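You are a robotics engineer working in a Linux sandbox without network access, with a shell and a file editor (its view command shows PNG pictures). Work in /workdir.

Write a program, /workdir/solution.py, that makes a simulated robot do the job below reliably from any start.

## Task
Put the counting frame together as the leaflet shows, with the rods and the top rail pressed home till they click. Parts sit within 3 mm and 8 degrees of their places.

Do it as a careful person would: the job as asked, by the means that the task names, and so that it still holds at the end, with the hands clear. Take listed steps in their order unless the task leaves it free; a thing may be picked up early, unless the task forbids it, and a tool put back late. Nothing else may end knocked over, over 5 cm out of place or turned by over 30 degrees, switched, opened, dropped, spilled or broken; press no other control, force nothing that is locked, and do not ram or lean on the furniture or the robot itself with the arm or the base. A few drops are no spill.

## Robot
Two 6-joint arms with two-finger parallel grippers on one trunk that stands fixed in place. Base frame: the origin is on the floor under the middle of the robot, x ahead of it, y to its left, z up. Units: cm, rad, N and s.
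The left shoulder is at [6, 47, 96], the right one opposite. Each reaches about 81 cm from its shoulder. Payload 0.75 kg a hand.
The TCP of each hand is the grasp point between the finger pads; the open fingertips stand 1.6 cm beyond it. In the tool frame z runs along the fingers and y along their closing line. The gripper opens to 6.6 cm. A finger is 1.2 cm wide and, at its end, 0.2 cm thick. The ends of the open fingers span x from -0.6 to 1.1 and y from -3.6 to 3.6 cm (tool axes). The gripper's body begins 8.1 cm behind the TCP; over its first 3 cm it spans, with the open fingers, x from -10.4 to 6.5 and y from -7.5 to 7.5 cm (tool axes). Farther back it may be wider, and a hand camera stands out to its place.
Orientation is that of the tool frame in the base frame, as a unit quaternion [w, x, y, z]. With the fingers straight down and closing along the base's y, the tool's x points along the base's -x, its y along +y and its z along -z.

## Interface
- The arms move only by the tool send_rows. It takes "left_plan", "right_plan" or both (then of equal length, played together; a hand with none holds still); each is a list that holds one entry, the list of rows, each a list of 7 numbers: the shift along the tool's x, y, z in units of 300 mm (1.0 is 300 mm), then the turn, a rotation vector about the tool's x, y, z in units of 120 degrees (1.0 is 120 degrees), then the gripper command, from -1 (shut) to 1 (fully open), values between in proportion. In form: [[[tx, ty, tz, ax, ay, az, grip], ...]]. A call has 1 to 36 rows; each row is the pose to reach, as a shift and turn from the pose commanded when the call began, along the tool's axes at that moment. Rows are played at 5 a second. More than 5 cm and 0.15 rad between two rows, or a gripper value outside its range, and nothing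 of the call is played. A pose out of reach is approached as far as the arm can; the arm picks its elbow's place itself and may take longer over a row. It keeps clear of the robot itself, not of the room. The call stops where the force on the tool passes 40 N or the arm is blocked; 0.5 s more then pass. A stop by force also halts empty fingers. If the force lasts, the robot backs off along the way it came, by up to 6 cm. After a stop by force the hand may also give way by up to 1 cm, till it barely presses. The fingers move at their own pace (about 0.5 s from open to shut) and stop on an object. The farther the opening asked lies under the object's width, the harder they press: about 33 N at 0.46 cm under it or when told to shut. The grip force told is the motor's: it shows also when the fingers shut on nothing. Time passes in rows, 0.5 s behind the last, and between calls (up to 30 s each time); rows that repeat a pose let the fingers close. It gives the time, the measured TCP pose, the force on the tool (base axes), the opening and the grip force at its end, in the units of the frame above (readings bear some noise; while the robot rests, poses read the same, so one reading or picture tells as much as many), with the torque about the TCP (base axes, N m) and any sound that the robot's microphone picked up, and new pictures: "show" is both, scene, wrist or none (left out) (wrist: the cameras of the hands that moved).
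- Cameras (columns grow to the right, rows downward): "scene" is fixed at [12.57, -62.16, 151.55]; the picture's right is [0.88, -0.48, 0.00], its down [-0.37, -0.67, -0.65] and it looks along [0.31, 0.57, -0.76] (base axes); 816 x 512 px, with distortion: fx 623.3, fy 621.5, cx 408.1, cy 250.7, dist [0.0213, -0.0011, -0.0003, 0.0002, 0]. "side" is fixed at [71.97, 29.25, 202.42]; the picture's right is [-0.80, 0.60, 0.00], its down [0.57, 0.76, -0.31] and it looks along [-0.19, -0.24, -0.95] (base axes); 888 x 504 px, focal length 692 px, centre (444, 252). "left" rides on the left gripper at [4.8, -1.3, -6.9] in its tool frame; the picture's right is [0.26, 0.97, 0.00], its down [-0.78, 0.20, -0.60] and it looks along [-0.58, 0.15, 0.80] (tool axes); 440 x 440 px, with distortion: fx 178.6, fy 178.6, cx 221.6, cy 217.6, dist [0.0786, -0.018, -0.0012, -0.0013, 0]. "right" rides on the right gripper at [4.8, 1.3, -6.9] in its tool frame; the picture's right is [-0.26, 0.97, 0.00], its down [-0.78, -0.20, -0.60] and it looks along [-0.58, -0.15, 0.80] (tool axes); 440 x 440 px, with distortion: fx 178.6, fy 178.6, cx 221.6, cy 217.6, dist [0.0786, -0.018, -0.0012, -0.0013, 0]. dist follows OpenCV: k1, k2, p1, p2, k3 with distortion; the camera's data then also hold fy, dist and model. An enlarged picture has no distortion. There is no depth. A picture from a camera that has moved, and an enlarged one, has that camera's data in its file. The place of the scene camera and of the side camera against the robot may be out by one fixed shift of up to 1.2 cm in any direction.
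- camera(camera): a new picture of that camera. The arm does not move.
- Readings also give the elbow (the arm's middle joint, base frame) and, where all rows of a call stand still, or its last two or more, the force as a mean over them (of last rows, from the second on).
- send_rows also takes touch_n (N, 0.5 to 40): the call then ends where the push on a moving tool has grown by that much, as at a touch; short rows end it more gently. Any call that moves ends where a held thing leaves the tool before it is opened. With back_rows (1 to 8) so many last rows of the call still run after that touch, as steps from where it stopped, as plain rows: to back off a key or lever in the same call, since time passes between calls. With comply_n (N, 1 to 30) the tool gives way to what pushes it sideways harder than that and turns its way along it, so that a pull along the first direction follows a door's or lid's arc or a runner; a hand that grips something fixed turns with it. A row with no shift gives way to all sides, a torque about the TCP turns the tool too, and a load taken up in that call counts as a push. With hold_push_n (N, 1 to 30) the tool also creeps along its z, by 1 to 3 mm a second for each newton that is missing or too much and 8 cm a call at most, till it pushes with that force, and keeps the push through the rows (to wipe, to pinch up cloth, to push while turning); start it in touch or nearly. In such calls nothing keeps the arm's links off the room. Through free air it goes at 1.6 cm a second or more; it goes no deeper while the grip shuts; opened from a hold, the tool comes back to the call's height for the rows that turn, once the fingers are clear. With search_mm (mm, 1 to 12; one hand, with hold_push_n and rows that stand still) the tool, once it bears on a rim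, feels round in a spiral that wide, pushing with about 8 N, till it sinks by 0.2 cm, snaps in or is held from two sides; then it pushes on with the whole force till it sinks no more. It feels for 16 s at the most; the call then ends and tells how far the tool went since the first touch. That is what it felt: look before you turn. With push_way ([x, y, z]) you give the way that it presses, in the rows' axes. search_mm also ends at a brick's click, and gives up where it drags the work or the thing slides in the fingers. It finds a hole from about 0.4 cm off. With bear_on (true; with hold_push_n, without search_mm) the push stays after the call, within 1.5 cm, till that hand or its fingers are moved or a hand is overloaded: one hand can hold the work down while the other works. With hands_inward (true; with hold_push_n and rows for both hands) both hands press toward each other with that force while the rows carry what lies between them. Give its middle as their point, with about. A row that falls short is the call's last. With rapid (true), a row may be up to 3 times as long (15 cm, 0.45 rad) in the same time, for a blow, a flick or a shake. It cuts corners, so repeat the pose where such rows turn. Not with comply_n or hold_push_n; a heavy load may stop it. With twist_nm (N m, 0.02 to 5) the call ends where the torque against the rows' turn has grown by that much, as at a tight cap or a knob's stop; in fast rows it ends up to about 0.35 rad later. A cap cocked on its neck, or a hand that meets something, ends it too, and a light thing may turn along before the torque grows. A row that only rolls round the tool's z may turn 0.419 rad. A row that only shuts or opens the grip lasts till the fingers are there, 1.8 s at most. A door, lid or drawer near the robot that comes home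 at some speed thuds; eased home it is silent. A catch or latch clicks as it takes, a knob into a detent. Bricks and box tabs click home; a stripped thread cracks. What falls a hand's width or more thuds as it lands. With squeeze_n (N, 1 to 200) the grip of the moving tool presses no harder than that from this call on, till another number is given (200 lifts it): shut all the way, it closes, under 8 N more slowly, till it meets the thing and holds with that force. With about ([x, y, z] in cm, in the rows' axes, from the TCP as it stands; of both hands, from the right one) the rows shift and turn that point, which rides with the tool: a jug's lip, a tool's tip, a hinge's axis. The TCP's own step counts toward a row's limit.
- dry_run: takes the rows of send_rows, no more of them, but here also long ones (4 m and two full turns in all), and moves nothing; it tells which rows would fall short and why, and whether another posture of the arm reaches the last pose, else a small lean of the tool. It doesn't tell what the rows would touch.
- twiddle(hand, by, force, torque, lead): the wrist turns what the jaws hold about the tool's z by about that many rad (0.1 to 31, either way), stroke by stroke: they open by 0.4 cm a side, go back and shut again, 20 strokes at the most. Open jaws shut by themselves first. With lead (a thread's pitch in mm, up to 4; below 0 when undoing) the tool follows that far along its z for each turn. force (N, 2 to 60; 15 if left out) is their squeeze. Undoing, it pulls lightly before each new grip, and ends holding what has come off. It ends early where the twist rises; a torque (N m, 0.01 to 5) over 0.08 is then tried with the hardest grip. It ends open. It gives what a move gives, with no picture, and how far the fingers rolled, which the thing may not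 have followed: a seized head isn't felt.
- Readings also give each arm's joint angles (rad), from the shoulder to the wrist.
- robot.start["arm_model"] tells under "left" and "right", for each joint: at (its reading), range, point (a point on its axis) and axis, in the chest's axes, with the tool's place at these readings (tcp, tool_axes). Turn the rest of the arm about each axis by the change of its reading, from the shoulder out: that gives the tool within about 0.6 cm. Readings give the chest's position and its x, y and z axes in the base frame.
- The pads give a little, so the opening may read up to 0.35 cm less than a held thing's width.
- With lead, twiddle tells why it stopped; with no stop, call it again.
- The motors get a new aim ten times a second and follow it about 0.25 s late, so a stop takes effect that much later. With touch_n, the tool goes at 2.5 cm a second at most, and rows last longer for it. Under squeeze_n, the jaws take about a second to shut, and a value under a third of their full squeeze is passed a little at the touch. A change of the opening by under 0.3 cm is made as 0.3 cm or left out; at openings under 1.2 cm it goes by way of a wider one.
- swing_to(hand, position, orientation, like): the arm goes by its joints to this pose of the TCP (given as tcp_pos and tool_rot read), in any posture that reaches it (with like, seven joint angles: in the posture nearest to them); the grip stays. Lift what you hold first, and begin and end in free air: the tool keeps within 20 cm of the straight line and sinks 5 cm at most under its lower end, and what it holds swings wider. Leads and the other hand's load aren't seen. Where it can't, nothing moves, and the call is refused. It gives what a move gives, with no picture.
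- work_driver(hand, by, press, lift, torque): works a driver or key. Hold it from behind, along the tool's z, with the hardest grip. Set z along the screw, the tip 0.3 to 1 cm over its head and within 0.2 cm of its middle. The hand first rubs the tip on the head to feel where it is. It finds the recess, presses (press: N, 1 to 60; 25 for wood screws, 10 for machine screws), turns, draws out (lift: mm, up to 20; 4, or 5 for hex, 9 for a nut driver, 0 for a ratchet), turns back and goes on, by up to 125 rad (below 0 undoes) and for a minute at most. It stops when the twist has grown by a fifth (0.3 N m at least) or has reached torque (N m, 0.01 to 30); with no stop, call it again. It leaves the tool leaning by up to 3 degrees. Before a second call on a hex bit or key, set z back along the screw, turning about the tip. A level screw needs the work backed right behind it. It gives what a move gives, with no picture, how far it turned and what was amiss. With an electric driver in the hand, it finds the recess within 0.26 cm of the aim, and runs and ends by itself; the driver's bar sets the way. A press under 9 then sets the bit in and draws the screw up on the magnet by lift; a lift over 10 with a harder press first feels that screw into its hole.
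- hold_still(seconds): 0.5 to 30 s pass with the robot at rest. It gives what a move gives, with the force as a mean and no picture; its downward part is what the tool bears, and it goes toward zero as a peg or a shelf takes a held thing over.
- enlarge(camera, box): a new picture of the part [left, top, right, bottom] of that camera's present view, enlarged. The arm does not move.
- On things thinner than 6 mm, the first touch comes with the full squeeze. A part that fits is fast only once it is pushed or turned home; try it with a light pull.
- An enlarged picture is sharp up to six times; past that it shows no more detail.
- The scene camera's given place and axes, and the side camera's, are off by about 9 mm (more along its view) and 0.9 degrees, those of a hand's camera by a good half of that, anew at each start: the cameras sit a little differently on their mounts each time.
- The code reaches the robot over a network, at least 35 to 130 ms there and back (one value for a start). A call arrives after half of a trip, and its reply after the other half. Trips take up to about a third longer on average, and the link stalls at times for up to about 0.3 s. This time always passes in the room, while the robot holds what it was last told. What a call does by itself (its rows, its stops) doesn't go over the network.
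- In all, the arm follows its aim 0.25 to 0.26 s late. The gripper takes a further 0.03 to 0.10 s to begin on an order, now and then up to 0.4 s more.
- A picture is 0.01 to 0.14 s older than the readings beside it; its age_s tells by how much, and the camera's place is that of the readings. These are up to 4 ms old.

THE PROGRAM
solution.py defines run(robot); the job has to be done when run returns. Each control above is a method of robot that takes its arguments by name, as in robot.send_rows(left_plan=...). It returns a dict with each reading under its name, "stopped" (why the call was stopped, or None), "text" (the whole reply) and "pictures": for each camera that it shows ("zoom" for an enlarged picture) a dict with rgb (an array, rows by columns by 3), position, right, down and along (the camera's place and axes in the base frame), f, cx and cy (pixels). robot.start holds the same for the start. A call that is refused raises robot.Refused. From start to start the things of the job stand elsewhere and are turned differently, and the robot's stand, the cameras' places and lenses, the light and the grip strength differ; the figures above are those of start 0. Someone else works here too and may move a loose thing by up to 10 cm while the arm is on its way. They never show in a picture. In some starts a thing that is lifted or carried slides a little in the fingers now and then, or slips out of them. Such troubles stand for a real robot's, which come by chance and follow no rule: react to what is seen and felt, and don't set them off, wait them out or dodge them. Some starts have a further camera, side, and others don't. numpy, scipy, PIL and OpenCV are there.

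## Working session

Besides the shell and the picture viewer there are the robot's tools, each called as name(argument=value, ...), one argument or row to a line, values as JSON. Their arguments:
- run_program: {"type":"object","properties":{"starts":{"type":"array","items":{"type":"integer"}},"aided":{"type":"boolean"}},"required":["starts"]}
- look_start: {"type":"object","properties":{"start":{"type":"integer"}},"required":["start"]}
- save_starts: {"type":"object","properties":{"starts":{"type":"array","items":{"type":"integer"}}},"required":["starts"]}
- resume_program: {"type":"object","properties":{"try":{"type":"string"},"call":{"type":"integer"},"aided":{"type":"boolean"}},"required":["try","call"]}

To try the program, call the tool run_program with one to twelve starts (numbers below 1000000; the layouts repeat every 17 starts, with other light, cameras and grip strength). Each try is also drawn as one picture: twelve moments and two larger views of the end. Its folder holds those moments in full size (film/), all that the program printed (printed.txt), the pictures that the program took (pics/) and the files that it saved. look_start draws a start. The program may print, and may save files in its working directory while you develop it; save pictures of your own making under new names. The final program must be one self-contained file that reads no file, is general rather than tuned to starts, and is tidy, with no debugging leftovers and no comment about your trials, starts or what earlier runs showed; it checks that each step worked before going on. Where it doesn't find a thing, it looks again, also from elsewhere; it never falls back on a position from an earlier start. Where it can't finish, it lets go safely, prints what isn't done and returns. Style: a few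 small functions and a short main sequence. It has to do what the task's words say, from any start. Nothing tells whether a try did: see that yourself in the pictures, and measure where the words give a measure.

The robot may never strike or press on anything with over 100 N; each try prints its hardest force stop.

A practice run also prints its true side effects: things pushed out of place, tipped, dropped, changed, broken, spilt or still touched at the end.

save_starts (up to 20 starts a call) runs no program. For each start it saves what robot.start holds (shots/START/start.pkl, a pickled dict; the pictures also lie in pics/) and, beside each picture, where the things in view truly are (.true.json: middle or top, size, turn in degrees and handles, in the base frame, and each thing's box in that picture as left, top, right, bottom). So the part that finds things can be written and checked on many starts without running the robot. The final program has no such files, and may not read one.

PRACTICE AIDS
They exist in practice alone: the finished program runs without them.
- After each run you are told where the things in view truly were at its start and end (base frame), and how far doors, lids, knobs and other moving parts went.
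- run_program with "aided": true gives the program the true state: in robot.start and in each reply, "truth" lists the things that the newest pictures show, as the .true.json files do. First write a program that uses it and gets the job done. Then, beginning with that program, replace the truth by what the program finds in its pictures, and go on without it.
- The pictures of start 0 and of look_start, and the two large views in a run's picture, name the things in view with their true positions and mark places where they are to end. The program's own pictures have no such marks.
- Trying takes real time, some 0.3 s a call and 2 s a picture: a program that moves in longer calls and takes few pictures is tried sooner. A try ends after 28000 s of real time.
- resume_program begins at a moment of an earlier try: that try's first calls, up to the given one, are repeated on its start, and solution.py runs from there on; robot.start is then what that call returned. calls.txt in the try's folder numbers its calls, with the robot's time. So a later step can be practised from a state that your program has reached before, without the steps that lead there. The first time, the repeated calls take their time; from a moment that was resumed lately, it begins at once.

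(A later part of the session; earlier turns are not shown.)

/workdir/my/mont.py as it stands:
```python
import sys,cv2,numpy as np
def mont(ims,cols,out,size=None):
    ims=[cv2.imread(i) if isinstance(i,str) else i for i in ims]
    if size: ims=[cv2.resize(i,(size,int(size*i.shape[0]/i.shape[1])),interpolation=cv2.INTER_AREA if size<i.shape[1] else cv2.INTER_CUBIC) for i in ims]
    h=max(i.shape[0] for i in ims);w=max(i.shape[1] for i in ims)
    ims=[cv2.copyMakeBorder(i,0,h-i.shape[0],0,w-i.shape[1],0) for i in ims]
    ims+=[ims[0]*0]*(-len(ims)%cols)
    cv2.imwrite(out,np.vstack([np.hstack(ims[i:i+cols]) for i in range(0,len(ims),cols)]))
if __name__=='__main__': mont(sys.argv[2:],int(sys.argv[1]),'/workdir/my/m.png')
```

View /workdir/runs/018_start3/film.png

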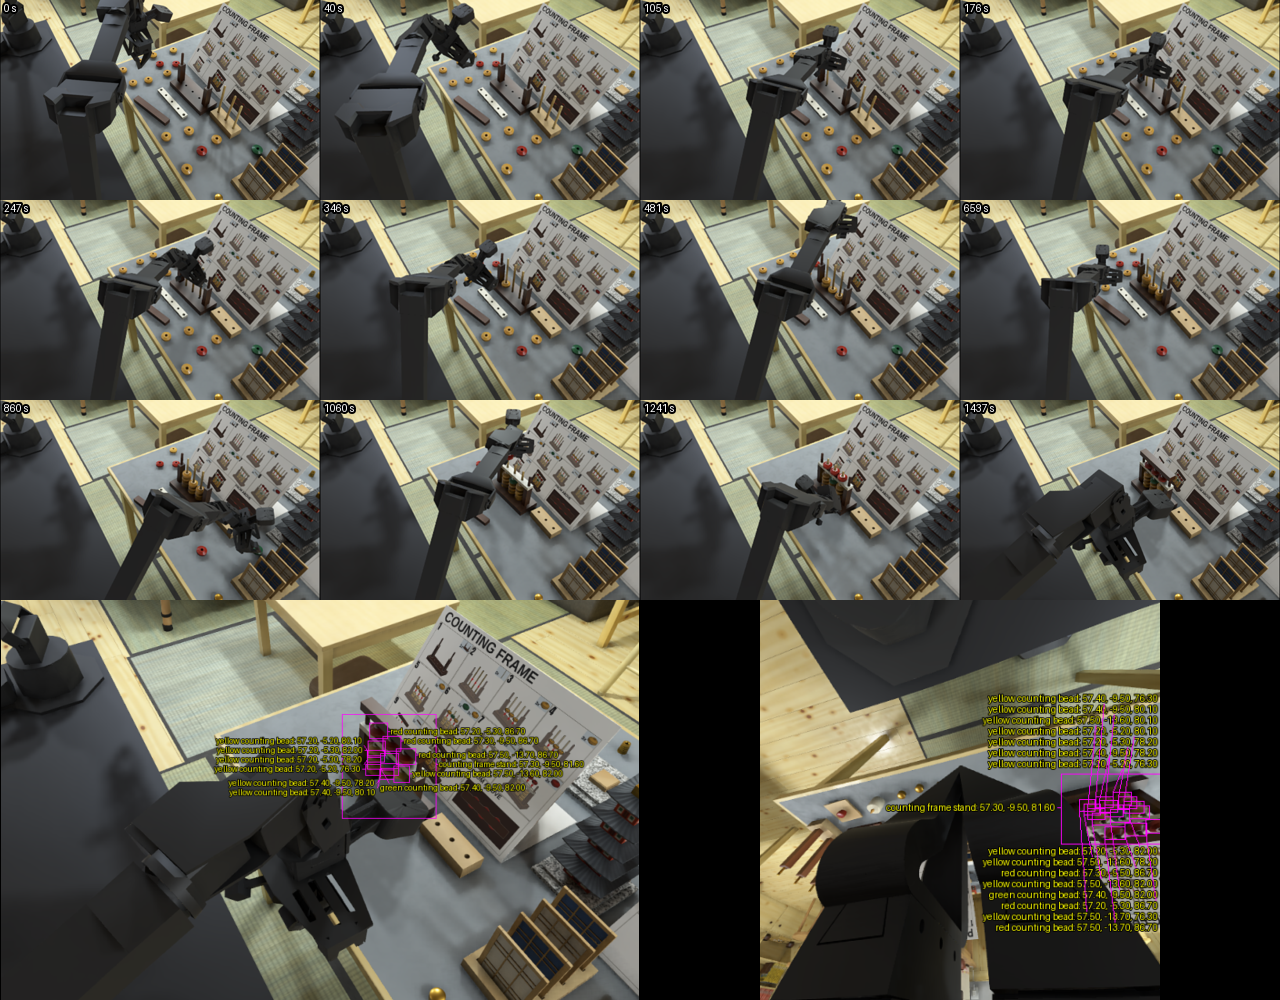

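```bash
cd /workdir; sed -n 456,506p runs/018_start0/log.txt; echo ====3; sed -n '/PLAN rail/,$p' runs/018_start3/log.txt | grep -v "try"; echo ===2;  sed -n '/PLAN rail/,$p' runs/018_start2/log.txt | head -30; echo ===4;  sed -n '/PLAN rail/,$p' runs/018_start4/log.txt | head -8
```

```text
[620] lowered 1.01 [-0.07 -0.04  0.36  0.01 -0.   -0.01] [4.2 0.6 7.6]
[621]   pushed [-0.08 -0.05  0.32  0.01 -0.   -0.  ] [ 5.7  1.6 14.9]
[622]   pushed [-0.06 -0.07  0.34  0.01 -0.01 -0.  ] [ 4.1 -0.6  9.2]
[623] lowered 0.0 [-0.04 -0.38  1.45 -0.01 -0.02 -0.01] [ 5.1 -1.3 15.9]
[624] TRUE stand [57.3, -9.5, 81.7] 1
[624] held beam 0.65 [ 0.02 -0.   -0.01 -0.01 -0.06  0.  ] 2.48 v165
[624]   at [-0.19 -0.34  1.73  0.   -0.07 -0.01]
[630] TRUE stand [57.1, -9.5, 81.6] 0
[630] sight stand 0.84 [ 0.04 -0.17 -0.01] [-0.68 -0.12] v166
[630] INSPECT beam 0.25 [-0.   -0.   -0.03] v167
[632] sight stand 0.79 [0.13 0.   0.05] [-0.64  0.29] v168
[632] INSPECT beam 0.25 [0.   0.01 0.05] v169
[634] sight stand 0.79 [-0.17 -0.06  0.02] [-0.76 -0.38] v170
[634] INSPECT beam 0.25 [0.   0.   0.04] v171
[634] MISSED the beam isn't in its place
[666]    try stand [56.47 -9.39] 0.39 [56.65 -9.42 73.11]
[666] FOUND stand 0.39
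[666]    try holder [ 55.84 -34.2 ] 0.53 [ 56.15 -34.42  73.11]
[666] FOUND holder 0.53 [ 56.15 -34.42  73.11]
[666]    try beam [73. 23.] 0.1 [76.12 23.39 73.11]
[666]    try beam [80.33 17.  ] 0.04 [83.88 16.29 73.11]
[666]    try beam [38.33 40.67] 0.07 [38.44 41.29 73.11]
[666]    try beam [64.33 23.  ] 0.11 [65.58 22.89 73.11]
[666]    try beam [73.33  5.33] 0.13 [74.23  4.75 73.11]
[666]    try beam [67.67 23.  ] 0.11 [70.66 23.   73.11]
[666]    try beam [80.33 11.  ] 0.04 [82.08 11.06 73.11]
[666]    try beam [25.33 40.67] 0.05 [25.07 40.72 73.11]
[666]    try beam [80.33  2.33] 0.08 [82.23  0.53 73.11]
[666]    try beam [45.   22.67] 0.04 [45.27 23.56 73.11]
[666]    try beam [80.33 -1.67] 0.09 [82.65 -2.77 73.11]
[666]    try beam [ 80.   -59.67] 0.09 [ 84.2  -61.92  73.11]
[666]    try beam [ 34.33 -59.33] 0.08 [ 34.38 -58.62  73.11]
[666]    try beam [ 31.33 -55.67] 0.06 [ 30.58 -56.22  73.11]
[666]    try beam [17.67 26.  ] 0.08 [17.59 26.46 73.11]
[666]    try beam [17.67 33.  ] 0.09 [17.61 31.71 73.11]
[666] FOUND beam 0.13 [74.23  4.75 73.11]
[666]    try rail [39.49 -9.55] 0.6 [39.46 -9.56 73.11]
[666] FOUND rail 0.6 [39.46 -9.56 73.11]
[666] FOUND beads r0.50 r0.52 r0.51 y0.14 y0.05 y0.09
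[666] FOUND rod 0.07
[666] FOUND rod 0.05
[666] FOUND rod 0.04
[666] survey 21 73.11 [56.65 -9.42 73.11]
[668] sight stand 0.83 [0.04 0.28 0.07] [-0.85 -0.28] v172
[668] INSPECT beam 0.25 [ 0.   -0.    0.06] v173
[670] sight stand 0.78 [-0.05 -0.17  0.07] [-0.7   0.27] v174
[670] INSPECT beam 0.24 [0.   0.   0.09] v175
[672] sight stand 0.8 [-0.17 -0.1   0.  ] [-0.84 -0.36] v176
[672] INSPECT beam 0.25 [0.   0.01 0.03] v177
[672] MISSED no loose beam can be found
[703]    try stand [56.47 -9.41] 0.39 [56.67 -9.41 73.11]
====3
[724] PLAN rail None 0.81
[724]   with right 0.81 [38.86 -7.91 73.01] pitch 42 az 106 95
[727] sight rail 0.64 [-0.02 -0.12  0.08] v195
[728] come_down [ 0.18  0.06 -0.02]
[729] sight rail 0.49 [ 0.   -0.01 -0.01] v196
[730] at grasp [-0.07 -0.17  0.05  0.01  0.   -0.  ]
[733] held rail 0.64 [ 0.11 -0.01  0.57 -0.    0.17 -0.  ] 2.52 v197
[733] carry 0.9
[736] held rail 0.62 [ 0.07 -0.    0.15  0.    0.04 -0.  ] 2.52 v198
[736] sight stand 0.73 [ 0.01  0.22 -0.  ] [-0.41  0.05] v199
[737] come_down [ 0.08 -0.11 -0.37]
[738] come_down [-0.03 -0.07 -0.19]
[739] come_down [-0.06  0.07 -0.04]
[740] held rail 0.85 [ 0.16 -0.    0.34 -0.    0.12  0.  ] 2.52 v200
[740] sight stand 0.76 [ 0.01  0.1  -0.02] [-0.53 -0.67] v201
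[741] come_down [-0.03  0.05 -0.11]
[742] lowered 0.8 [-0.03 -0.09  0.16 -0.    0.   -0.  ] [ 0.9 -0.1  6.1]
[743] lowered 0.0 [ 0.   -0.06  0.46 -0.   -0.01 -0.01] [4.9 0.2 6.8]
[744]   pushed [ 0.03  0.06 -0.39 -0.    0.01  0.  ] [-2.7  1.4  9.6]
[745]   pushed [ 0.01 -0.04 -0.35 -0.    0.   -0.  ] [-3.2  0.4  2.1]
[746] TRUE stand [57.3, -9.5, 81.6] 0
[746] held rail 0.8 [-0.7   0.05 -0.99  0.02 -0.12  0.01] 2.52 v202
[746]   at [-0.36 -0.19  1.45 -0.   -0.12 -0.03]
[752] sight stand 0.75 [ 0.41 -0.46  0.01] [-0.04 -0.15] v203
[752] INSPECT rail 0.83 [-0.01  0.    0.49] v204
[754] sight stand 0.79 [ 0.03 -0.01  0.03] [-0.13 -0.12] v205
[754] INSPECT rail 0.81 [-0.01  0.02  0.47] v206
[756] sight stand 0.79 [-0.04  0.01  0.02] [-0.17 -0.07] v207
[756] INSPECT rail 0.76 [-0.01 -0.    0.46] v208
[756] MISSED the rail isn't in its place
[787] FOUND stand 0.36
[787] FOUND holder 0.45 [ 59.7  -27.17  73.01]
[787] FOUND rail 0.27 [ 55.92 -46.96  73.01]
[787] FOUND beads y0.08 y0.03 r0.04 y0.09
[787] FOUND rod 0.04
[787] FOUND rod 0.04
[787] FOUND rod 0.03
[787] survey 22 73.01 [57.82 -9.23 73.01]
[789] sight stand 0.76 [-0.02  0.11  0.05] [-0.19 -0.11] v209
[789] INSPECT rail 0.81 [-0.01  0.    0.48] v210
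[791] sight stand 0.78 [-0.03 -0.08  0.02] [-0.23 -0.03] v211
[791] INSPECT rail 0.81 [-0.01  0.02  0.47] v212
[793] sight stand 0.77 [-0.05  0.04 -0.02] [-0.22 -0.12] v213
[793] INSPECT rail 0.76 [-0.    0.    0.45] v214
[793] PLAN rail None -inf
[793] RELAY [ 55.92 -46.96  73.01] right [41.67 -4.   73.01]
[794] MISSED the right arm has no clear way
[825] FOUND stand 0.36
[825] FOUND holder 0.44 [ 59.71 -27.15  73.01]
[825] FOUND rail 0.31 [ 48.66 -54.28  73.01]
[825] FOUND beads y0.05
[825] FOUND rod 0.03
[825] FOUND rod 0.05
[825] FOUND rod 0.04
[825] survey 22 73.01 [57.83 -9.21 73.01]
[827] sight stand 0.76 [-0.06  0.05  0.01] [-0.07 -0.02] v215
[827] INSPECT rail 0.83 [-0.02 -0.01  0.49] v216
[829] sight stand 0.78 [ 0.02 -0.04  0.06] [-0.12 -0.01] v217
[829] INSPECT rail 0.81 [-0.    0.01  0.47] v218
[831] sight stand 0.8 [-0.09  0.03  0.  ] [-0.18 -0.12] v219
[831] INSPECT rail 0.76 [-0.    0.    0.45] v220
[831] plan press 0.58 right [0.8  0.59]
[834] sight stand 0.73 [-0.03 -0.    0.48] [-0.19  0.35] v221
[835] come_down [-0.12 -0.12 -0.22]
[836] come_down [ 0.18 -0.17 -0.12]
[837] come_down [0.02 0.11 0.14]
[839] press 4 [0.15 0.14 0.24] [ 0.67 -0.46  0.32] [ 5.3  3.8 10.7]
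[840] press 8 [0.17 0.16 0.18] [ 0.86 -0.79  0.11] [ 8.5  6.2 15.3]
[841] TEXT heard: snap
[841] press 12 [0.08 0.1  0.12] [ 0.91 -0.38  0.2 ] [-3.5 -2.5 13.1]
===2
[666] PLAN rail None 0.95
[666]   with right 0.95 [32.63  3.15 73.36] pitch 42 az 85 82
[669] sight rail 0.5 [ 0.17 -0.17 -0.05] v185
[670] come_down [0.07 0.2  0.09]
[671] sight rail 0.42 [-0.01 -0.01 -0.05] v186
[671] MISSED the rail isn't where it was
[704]    try stand [51.79 -4.83] 0.37 [51.82 -4.79 73.36]
[704] FOUND stand 0.37
[704]    try holder [ 50.49 -25.62] 0.46 [ 50.43 -25.48  73.36]
[704] FOUND holder 0.46 [ 50.43 -25.48  73.36]
[704]    try rail [32.8   2.98] 0.51 [32.61  3.15 73.36]
[704] FOUND rail 0.51 [32.61  3.15 73.36]
[704] FOUND beads r0.05
[704] FOUND rod 0.04
[704] FOUND rod 0.03
[704] FOUND rod 0.03
[704] survey 22 73.36 [51.82 -4.79 73.36]
[706] sight stand 0.83 [0.04 0.04 0.02] [-0.36  0.55] v187
[706] INSPECT rail 0.37 [-0.01 -0.   -0.04] v188
[708] sight stand 0.88 [ 0.09 -0.01 -0.02] [-0.55  0.43] v189
[708] INSPECT rail 0.3 [ 0.   -0.    0.09] v190
[710] sight stand 0.84 [-0.15 -0.04  0.06] [-0.64  0.32] v191
[710] INSPECT rail 0.33 [-0.01  0.01 -0.32] v192
[710] PLAN rail None 0.95
[710]   with right 0.95 [32.61  3.15 73.36] pitch 42 az 85 82
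[713] sight rail 0.55 [ 0.18 -0.16 -0.08] v193
[714] come_down [0.1  0.2  0.03]
[715] sight rail 0.4 [0.02 0.01 0.03] v194
[715] MISSED the rail isn't where it was
[747]    try stand [51.8  -4.81] 0.36 [51.83 -4.79 73.36]
===4
[626] PLAN rail None 0.91
[626]   with right 0.91 [ 30.61 -13.08  72.83] pitch 42 az 84 93
[630] sight rail 0.47 [-0.17 -0.36  0.08] v183
[631] come_down [0.18 0.19 0.06]
[632] come_down [0.12 0.04 0.01]
[633] sight rail 0.35 [0.03 0.03 0.08] v184
[633] MISSED the rail isn't where it was
[666]    try stand [ 48.2  -16.64] 0.35 [ 48.54 -16.69  72.83]
```

```bash
cd /workdir/my; cat mv.py; python mv.py 018_start3 195 196 197 200 202 204; cp m.png m1.png; python mv.py 018_start2 185 186; cp m.png m2.png; python mv.py 018_start0 163 165 167 169; cp m.png m3.png
```

```text
import sys,glob
from mont import mont
d=glob.glob('/workdir/runs/'+sys.argv[1])[0];n=sys.argv[2:]
mont([f'{d}/v/{int(i):03d}.jpg' for i in n],2 if len(n) in(2,4) else 3,'/workdir/my/m.png',700 if len(n)<=4 else 520)
```

View /workdir/my/m1.png

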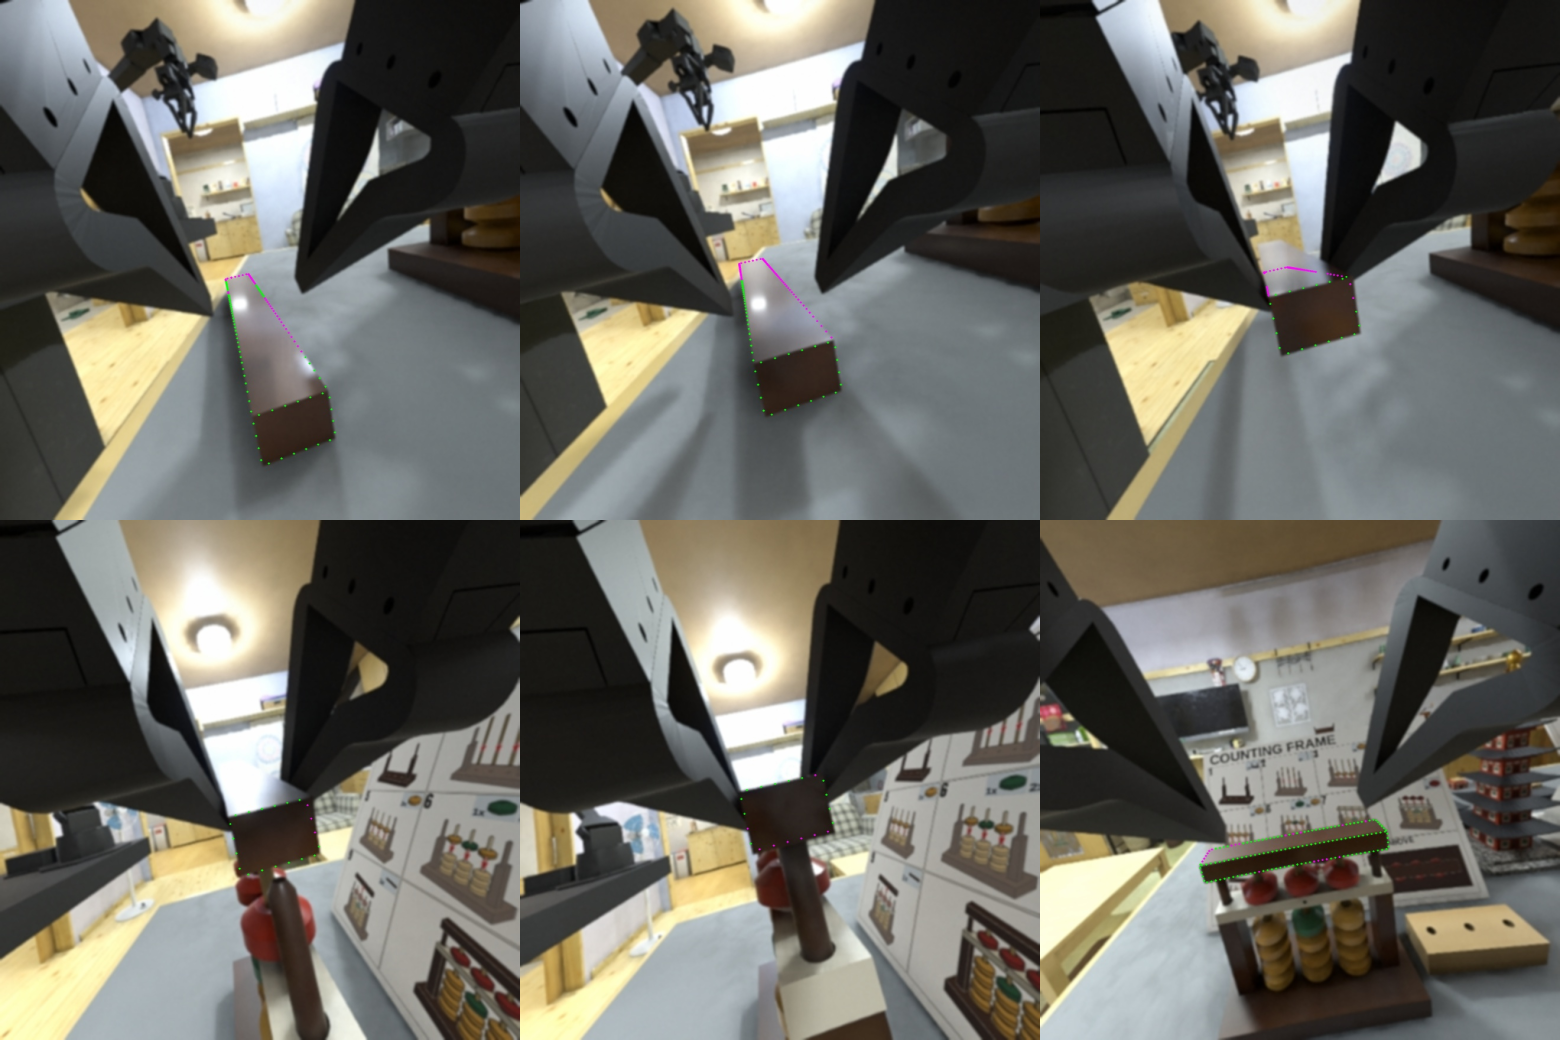

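View /workdir/my/m2.png

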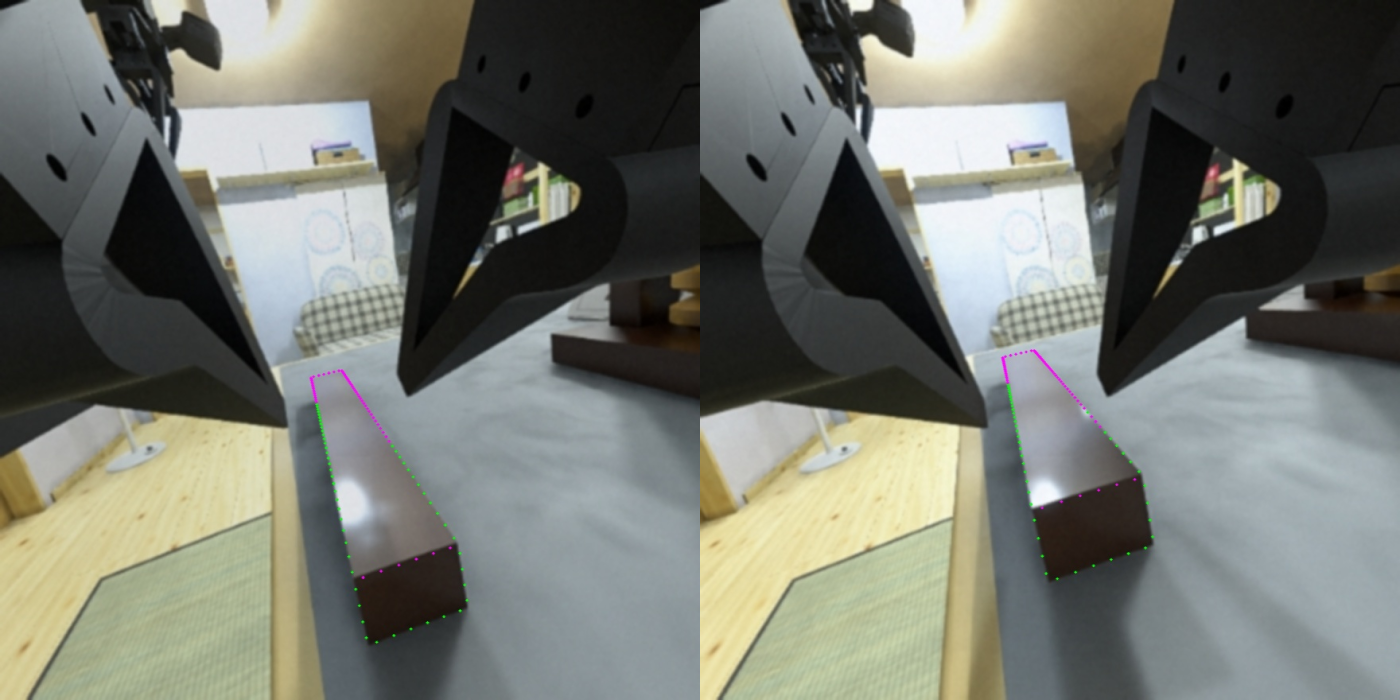

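View /workdir/my/m3.png

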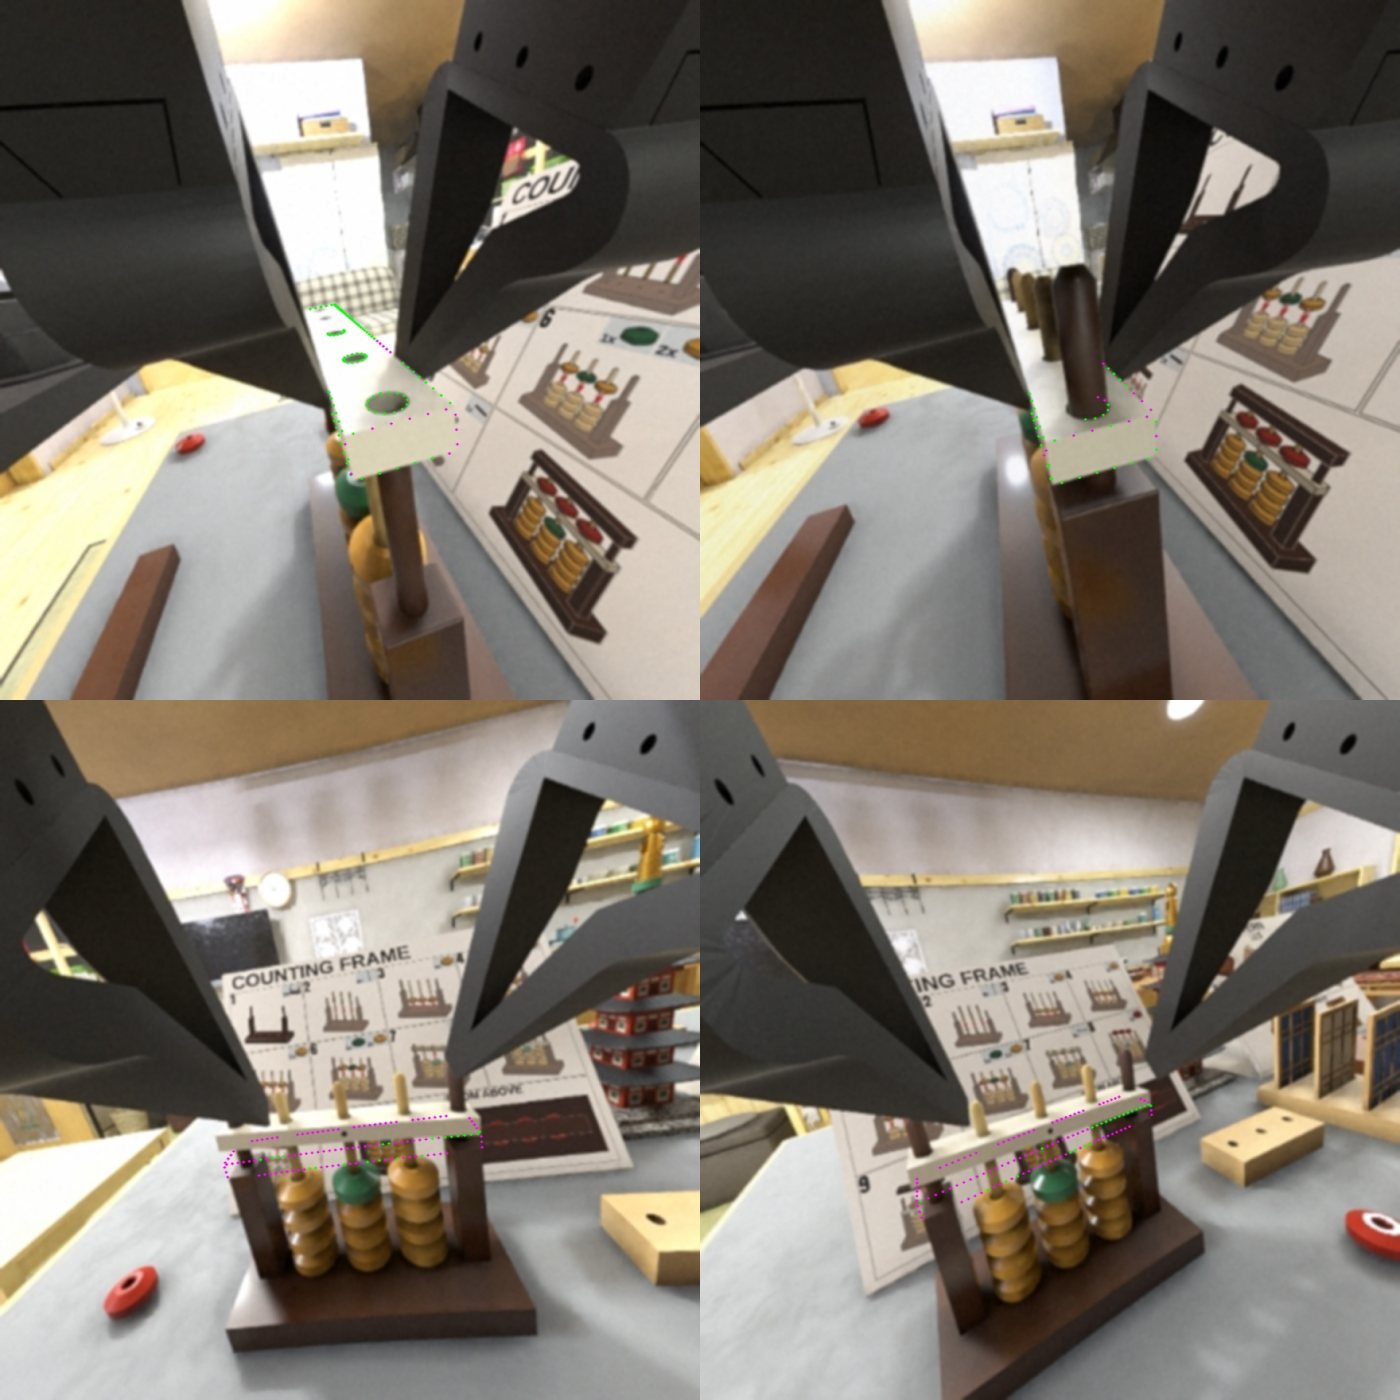

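```bash
cd /workdir; for s in 2 3 4; do echo == $s; sed -n '/PLAN beam/,/INSPECT beam/p' runs/018_start$s/log.txt | grep -v come_down; done; grep -h "FOUND" runs/018_start*/log.txt | grep -E "^\[3[0-9]\]" | grep -v beads | awk '{print $3,$4}' | sort | awk '{a[$1]=a[$1]" "$2} END{for(k in a)print k,a[k]}'; cat my/why.py my/replay.py
```

```text
== 2
[531] PLAN beam None 0.68
[531]   with right 0.68 [39.03 -2.88 73.36] pitch 42 az 88 82
[534] sight beam 0.9 [ 0.14 -0.04 -0.08] v145
[537] sight beam 0.92 [ 0.01 -0.    0.03] v146
[538] at grasp [ 0.17 -0.06 -0.08  0.    0.01  0.  ]
[541] held beam 0.91 [-0.04  0.02 -0.03  0.    0.   -0.  ] 2.48 v147
[541] carry 0.68
[545] held beam 0.87 [-0.    0.01  0.01 -0.   -0.   -0.  ] 2.48 v148
[545] sight stand 0.76 [0.01 0.07 0.16] [-0.5   0.36] v149
[548] held beam 0.88 [ 0.01 -0.   -0.02  0.    0.   -0.  ] 2.48 v150
[548] sight stand 0.76 [0.02 0.02 0.04] [-0.54  0.18] v151
[550] lowered 5.05 [-0.04 -0.16  0.2  -0.    0.   -0.  ] [1.8 0.1 7.5]
[551] lowered 4.04 [-0.09 -0.18 -0.06 -0.    0.   -0.  ] [1.3 0.  5.1]
[552] lowered 3.03 [-0.1  -0.17 -0.1  -0.    0.   -0.  ] [2.  0.6 4.8]
[553] lowered 2.02 [-0.11 -0.15 -0.04 -0.    0.   -0.  ] [3.  0.2 4.2]
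[554] lowered 1.01 [-0.07 -0.18 -0.01  0.   -0.   -0.  ] [ 2.4 -0.6  4.2]
[555] lowered 0.0 [-0.09 -0.18 -0.01  0.   -0.   -0.  ] [2.6 0.4 3. ]
[556] held beam 0.78 [ 0.01  0.   -0.01 -0.01 -0.    0.  ] 2.48 v152
[556]   at [-0.01 -0.04  0.08  0.01 -0.01  0.  ]
[562] sight stand 0.77 [-0.05 -0.05 -0.14] [-0.66  0.28] v153
[562] INSPECT beam 0.71 [-0.    0.01  0.07] v154
== 3
[573] PLAN beam None 0.5
[573]   with right 0.5 [48.   -8.52 73.01] pitch 42 az 94 95
[577] sight beam 0.93 [-0.05 -0.12  0.07] v152
[579] sight beam 0.92 [-0.   -0.01 -0.  ] v153
[580] at grasp [-0.12 -0.24  0.02 -0.    0.   -0.  ]
[583] held beam 0.88 [-0.01  0.02 -0.03 -0.   -0.01 -0.01] 2.49 v154
[583] carry 0.54
[586] held beam 0.82 [-0.01 -0.    0.01  0.    0.   -0.  ] 2.49 v155
[586] sight stand 0.81 [-0.    0.06  0.06] [-0.14 -0.41] v156
[589] held beam 0.81 [ 0.01 -0.   -0.01  0.    0.    0.  ] 2.49 v157
[589] sight stand 0.84 [-0.05 -0.03  0.01] [ 0.04 -0.45] v158
[591] lowered 5.05 [-0.01 -0.05  0.31 -0.   -0.01  0.  ] [-0.3 -0.5  4.7]
[592]   pushed [-0.05  0.16 -1.33  0.02  0.02  0.01] [-20.6  -5.1   0.4]
[593]   pushed [ 0.02  0.09 -1.18  0.02  0.01  0.  ] [11.7  4.   1.4]
[594] lowered 4.04 [ 0.07  0.07 -0.44  0.01  0.    0.01] [6.6 3.  4. ]
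[595] lowered 3.03 [ 0.05  0.01  0.06 -0.   -0.    0.01] [2.4 1.8 5.3]
[596] lowered 2.02 [ 0.01 -0.02 -0.07 -0.    0.    0.01] [1.7 0.2 4.4]
[597] lowered 1.01 [-0.02  0.03  0.05 -0.    0.    0.  ] [1.9 1.6 3.9]
[598] lowered 0.0 [-0.04  0.03  0.07 -0.    0.    0.  ] [1.6 0.  6.5]
[599] held beam 0.77 [ 0.02  0.   -0.01 -0.   -0.01  0.  ] 2.49 v159
[599]   at [-0.15 -0.04  0.07  0.   -0.01  0.  ]
[605] sight stand 0.81 [ 0.03 -0.06 -0.06] [-0.41 -0.13] v160
[605] INSPECT beam 0.72 [-0.02 -0.01  0.09] v161
== 4
[503] PLAN beam None 0.6
[503]   with right 0.6 [ 39.51 -14.67  72.83] pitch 42 az 87 93
[506] sight beam 0.9 [-0.15 -0.2   0.08] v146
[508] sight beam 0.91 [-0.04  0.01  0.  ] v147
[509] at grasp [-0.08 -0.13  0.07  0.01 -0.   -0.  ]
[512] held beam 0.91 [ 0.11  0.01 -0.26 -0.01  0.   -0.01] 2.48 v148
[512] carry 0.72
[516] held beam 0.91 [-0.  0. -0.  0. -0.  0.] 2.48 v149
[516] sight stand 0.8 [ 0.15 -0.13 -0.1 ] [0.65 0.06] v150
[519] held beam 0.9 [ 0.01 -0.   -0.01  0.    0.    0.  ] 2.48 v151
[519] sight stand 0.83 [-0.01  0.01  0.03] [0.65 0.01] v152
[521] lowered 5.05 [ 0.03 -0.12  0.51 -0.   -0.01 -0.  ] [ 2.9 -0.3 10. ]
[522]   pushed [-0.21  0.17 -0.86  0.01  0.01  0.  ] [4.4 1.2 5.2]
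[523]   pushed [-0.15  0.09 -0.7   0.    0.   -0.  ] [-0.7  0.  -0.2]
[524] lowered 4.04 [-0.08 -0.01 -0.03 -0.   -0.   -0.  ] [2.2 0.1 5.5]
[525] lowered 3.03 [-0.09 -0.01 -0.03 -0.   -0.   -0.  ] [ 2.6 -1.   4.9]
[526] lowered 2.02 [-0.05 -0.06 -0.03 -0.   -0.   -0.  ] [ 2.3 -0.1  5.2]
[527] lowered 1.01 [-0.08 -0.01 -0.03 -0.01 -0.01  0.  ] [3.5 0.6 4.1]
[528] lowered 0.0 [-0.06  0.01  0.12 -0.01 -0.01  0.  ] [ 4.  -1.8  6.8]
[529] held beam 0.8 [-0.01 -0.    0.01 -0.    0.    0.01] 2.48 v153
[529]   at [ 0.05 -0.17  0.04  0.   -0.    0.  ]
[535] sight stand 0.81 [-0.01  0.11  0.07] [ 0.18 -0.2 ] v154
[535] INSPECT beam 0.75 [-0.01  0.02  0.09] v155
stand  0.44 0.46 0.47 0.47 0.47 0.47 0.47 0.48
rod  0.47 0.47 0.48 0.48 0.51 0.53 0.54 0.56 0.56 0.59 0.6 0.64
beam  0.52 0.52 0.56 0.56 0.59 0.59 0.63 0.63
rail  0.49 0.5 0.56 0.56 0.56 0.56 0.59 0.59
holder  0.41 0.41 0.42 0.43 0.43 0.44 0.46 0.47
from replay import *
import numpy as np
np.set_printoptions(precision=2,suppress=True,linewidth=200)
def state(run,upto):
    """bench of a run at a call, rebuilt in the current code"""
    f=f'/tmp/state_{run}_{upto}.pkl'
    if not os.path.exists(f):
        ns=load(run,upto=upto);B=ns['B'];T=B.things
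        pickle.dump(dict(start=ns['R'].start,arms=[{k:v for k,v in vars(a).items() if k not in('robot','held')} for a in B.arms],active=B.arms.index(B.active),table=B.table,scenery=vars(B.scenery),
          things=[(t.name,t.colour,t.pose,t.seat,T.index(t.base) if t.base in T else None) for t in T]),open(f,'wb'))
    import dev
    S=pickle.load(open(f,'rb'))
    class R: start=S['start']
    B=dev.Bench(R);B.table=S['table'];B.active=B.arms[S['active']];B.scenery=dev.Scenery.__new__(dev.Scenery);vars(B.scenery).update(S['scenery'])
    for a,v in zip(B.arms,S['arms']): vars(a).update(v);a.robot=None
    B.things=[dev.part(n,p,c) for n,c,p,_,_ in S['things']]
    for t,(_,_,_,s,b) in zip(B.things,S['things']): t.seat,t.base=s,None if b is None else B.things[b]
    return B
def why(B,arm,tool,way,width,thing):
    from dev import withdrawn,Thing,hand_solids,REACH,TRUNK
    out=[]
    for stop in way:
        t=withdrawn(tool,*stop);q=arm.posture(t)
        if not arm.allows(q): out.append('stretch %.1f q=%s'%(arm.stretch(t),q));continue
        h=Thing('h',None,hand_solids(round(width,1)),frame=t);P=h.points
        c={'scenery':B.scenery.distance(P),'table':P[:,2].min()-B.table+.9,'trunk':TRUNK.distance(P).min(),**{f'{x.name}{i}':min(x.distance(P),h.distance(x.points)) for i,x in enumerate(B.things) if x is not thing}}
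        k=min(c,key=c.get);out.append('%s %.2f (all %.2f, q5 %.2f)'%(k,c[k],B.clearance(arm,q,width,ignore=thing),q[4]))
    return ' | '.join(out)
"""python replay.py run : replays the run's own solution.py offline; load(run, hook) gives its namespace."""
import sys,os,pickle,glob,tempfile,cv2
class Done(BaseException): pass
def load(run,patch=lambda ns:None,upto=None):
    d=glob.glob('/workdir/runs/'+run)[0];L=pickle.load(open(d+'/rec.pkl','rb'));src=open(d+'/solution.py').read()
    src=src[:src.index('import pickle as _pk')];ns={'note':lambda *a,**k:None};exec(compile(src,'sol','exec'),ns)
    class R:
        class Refused(Exception): pass
        start=L['start'];i=0
        def __getattr__(s,name):
            def call(**kw):
                if s.i>=(upto or len(L['log'])): raise Done('end')
                n,k,r=L['log'][s.i]
                if n!=name: raise Done(f'diverged {s.i}')
                s.i+=1
                if isinstance(r,str): raise s.Refused(r)
                return {**r,'pictures':{c:{**p,'rgb':cv2.imdecode(p['rgb'],1)} for c,p in r.get('pictures',{}).items()}}
            return call
    ns['R']=r=R();B=ns['Bench'];init=B.__init__
    def keep(b,robot): init(b,robot);ns['B']=b
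    B.__init__=keep;patch(ns)
    try: ns['run'](r)
    except Done as e: print('replay:',e)
    return ns
```

```bash
cd /workdir/my; cat grab.py dev.py ed.py x_only.py
```

```text
"""grab.py run: records the bench at each line_up's end -> /tmp/grab_run.pkl"""
from replay import *
out=[]
def patch(ns):
    lu,lo=ns['line_up'],ns['lower']
    def line_up(b,arm,seat,h):
        i0=ns['R'].i;lu(b,arm,seat,h)
        out.append(dict(i0=i0,i1=ns['R'].i,side=arm.side,in_hand=arm.in_hand,seat=seat,held=b.things.index(arm.held),q=arm.q,things=[(t.name,t.colour,t.pose,t.seat) for t in b.things]))
    def lower(*a):
        z=lo(*a);out[-1].setdefault('z',z);return z
    ns['line_up'],ns['lower']=line_up,lower
load(sys.argv[1],patch,int(sys.argv[2]))
pickle.dump(out,open(f'/tmp/grab_{sys.argv[1]}.pkl','wb'))
import pickle,sys,os,time
D=os.path.dirname(os.path.abspath(__file__))
for f in sorted(os.listdir(D)):
    if f[0]=='p' and f[1].isdigit() and f.endswith('.py'): exec(compile(open(f'{D}/{f}').read(),f,'exec'))
np.set_printoptions(precision=3,suppress=True,linewidth=200)
from mont import mont
def draw(view,traces,S=2,crop=None):
    im=cv2.resize(view.rgb.clip(0,255).astype('u1')[...,::-1],None,fx=S,fy=S,interpolation=cv2.INTER_CUBIC)
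    for t in traces:
        if t.view is not view or not t.count: continue
        ok=t.matches()>0.08
        for p,o in zip(t.project(t.points),ok):
            cv2.circle(im,tuple(int(v) for v in ((p+.5)*S-.5)*8),6,(0,255,0) if o else (255,0,255),-1,cv2.LINE_AA,3)
    return im
def oldviews(run,side,start=None,tags=None):
    L=pickle.load(open(f'{D}/../runs/{run}/log.pkl','rb'));arm=start or Kinematics(L['start'],side);V=[]
    for l in L['log']:
        r=l['r']
        if l.get('side')==side: arm.read(r)
        for c,p in r.get('pictures',{}).items():
            if (c==side or (c=='zoom' and l['tag']=='closezoom')) and (tags is None or l['tag'] in tags): V.append(View(p,arm));V[-1].tag=l['tag']
    return arm,V
import json,glob
class Done(BaseException): pass
def unpack(r):
    r=dict(r)
    if 'pictures' in r: r['pictures']={c:{**p,'rgb':cv2.imdecode(p['rgb'],1)} for c,p in r['pictures'].items()}
    return r
class Replay:
    class Refused(Exception): pass
    def __init__(s,run):
        s.dir=glob.glob(f'{D}/../runs/{run}')[0];L=pickle.load(open(s.dir+'/rec.pkl','rb'));s.start,s.log,s.i=L['start'],L['log'],0
        s.n=int(s.dir.split('start')[-1].split('_')[0])
    def truth(s): return json.load(open(f'{D}/../shots/{s.n%17}/pics/000_side.true.json'))['things']
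    def __getattr__(s,name):
        def call(**kw):
            if s.i>=len(s.log): raise Done('end')
            n,k,r=s.log[s.i]
            if n!=name: raise Done(f'diverged at {s.i}: {name} vs {n}')
            s.i+=1
            if isinstance(r,str): raise s.Refused(r)
            return unpack(r)
        return call
def allviews(run,upto=None):
    R=Replay(run);arms={s:Arm(R,s) for s in('left','right')};V=[]
    for i,(n,k,r) in enumerate(R.log[:upto]):
        if isinstance(r,str): continue
        for a in arms.values():
            if a.side+'_tcp_pos' in r: a.read(r)
        for c,p in unpack(r).get('pictures',{}).items():
            z=c=='zoom';c=k['camera'] if z else c
            if c in arms: V.append(View(p,arms[c],z));V[-1].i=i
    return R,arms,V
def cached(n):
    R,arms,V=allviews(f'007_start{n}',31);C=pickle.load(open(f'/tmp/sc_{n}.pkl','rb'))
    for s,a in arms.items(): a.errors,a.white=C['err'][s],C['white'][s]
    for v in V: v.update()
    return R,arms,V,C['tz'],[part(a,c,b) for a,b,c in C['things']]
def note(*a,**k): pass
def calibrated(run):
    R,arms,V=allviews(run);C=pickle.load(open(R.dir+'/rec.pkl','rb')).get('cal')
    if not C:
        f=f'/tmp/cal_{run}.pkl'
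        if not os.path.exists(f):
            b=Bench(Replay(run));b.survey();pickle.dump(dict(err={a.side:a.errors for a in b.arms},white={a.side:a.white for a in b.arms},table=b.table,things=[(t.name,t.colour,t.pose) for t in b.things]),open(f,'wb'))
        C=pickle.load(open(f,'rb'))
    for s,a in arms.items(): a.errors,a.white=C['err'][s],C['white'][s]
    for v in V: v.update()
    return R,arms,{v.i+1:v for v in V},C['table'],[part(a,c,b) for a,b,c in C['things']]
def sub(f,a,b):
    s=open(f).read(); assert s.count(a)>=1,(f,a); open(f,'w').write(s.replace(a,b))
ONLY=[0,1,2,3,4,15,16,19]
```

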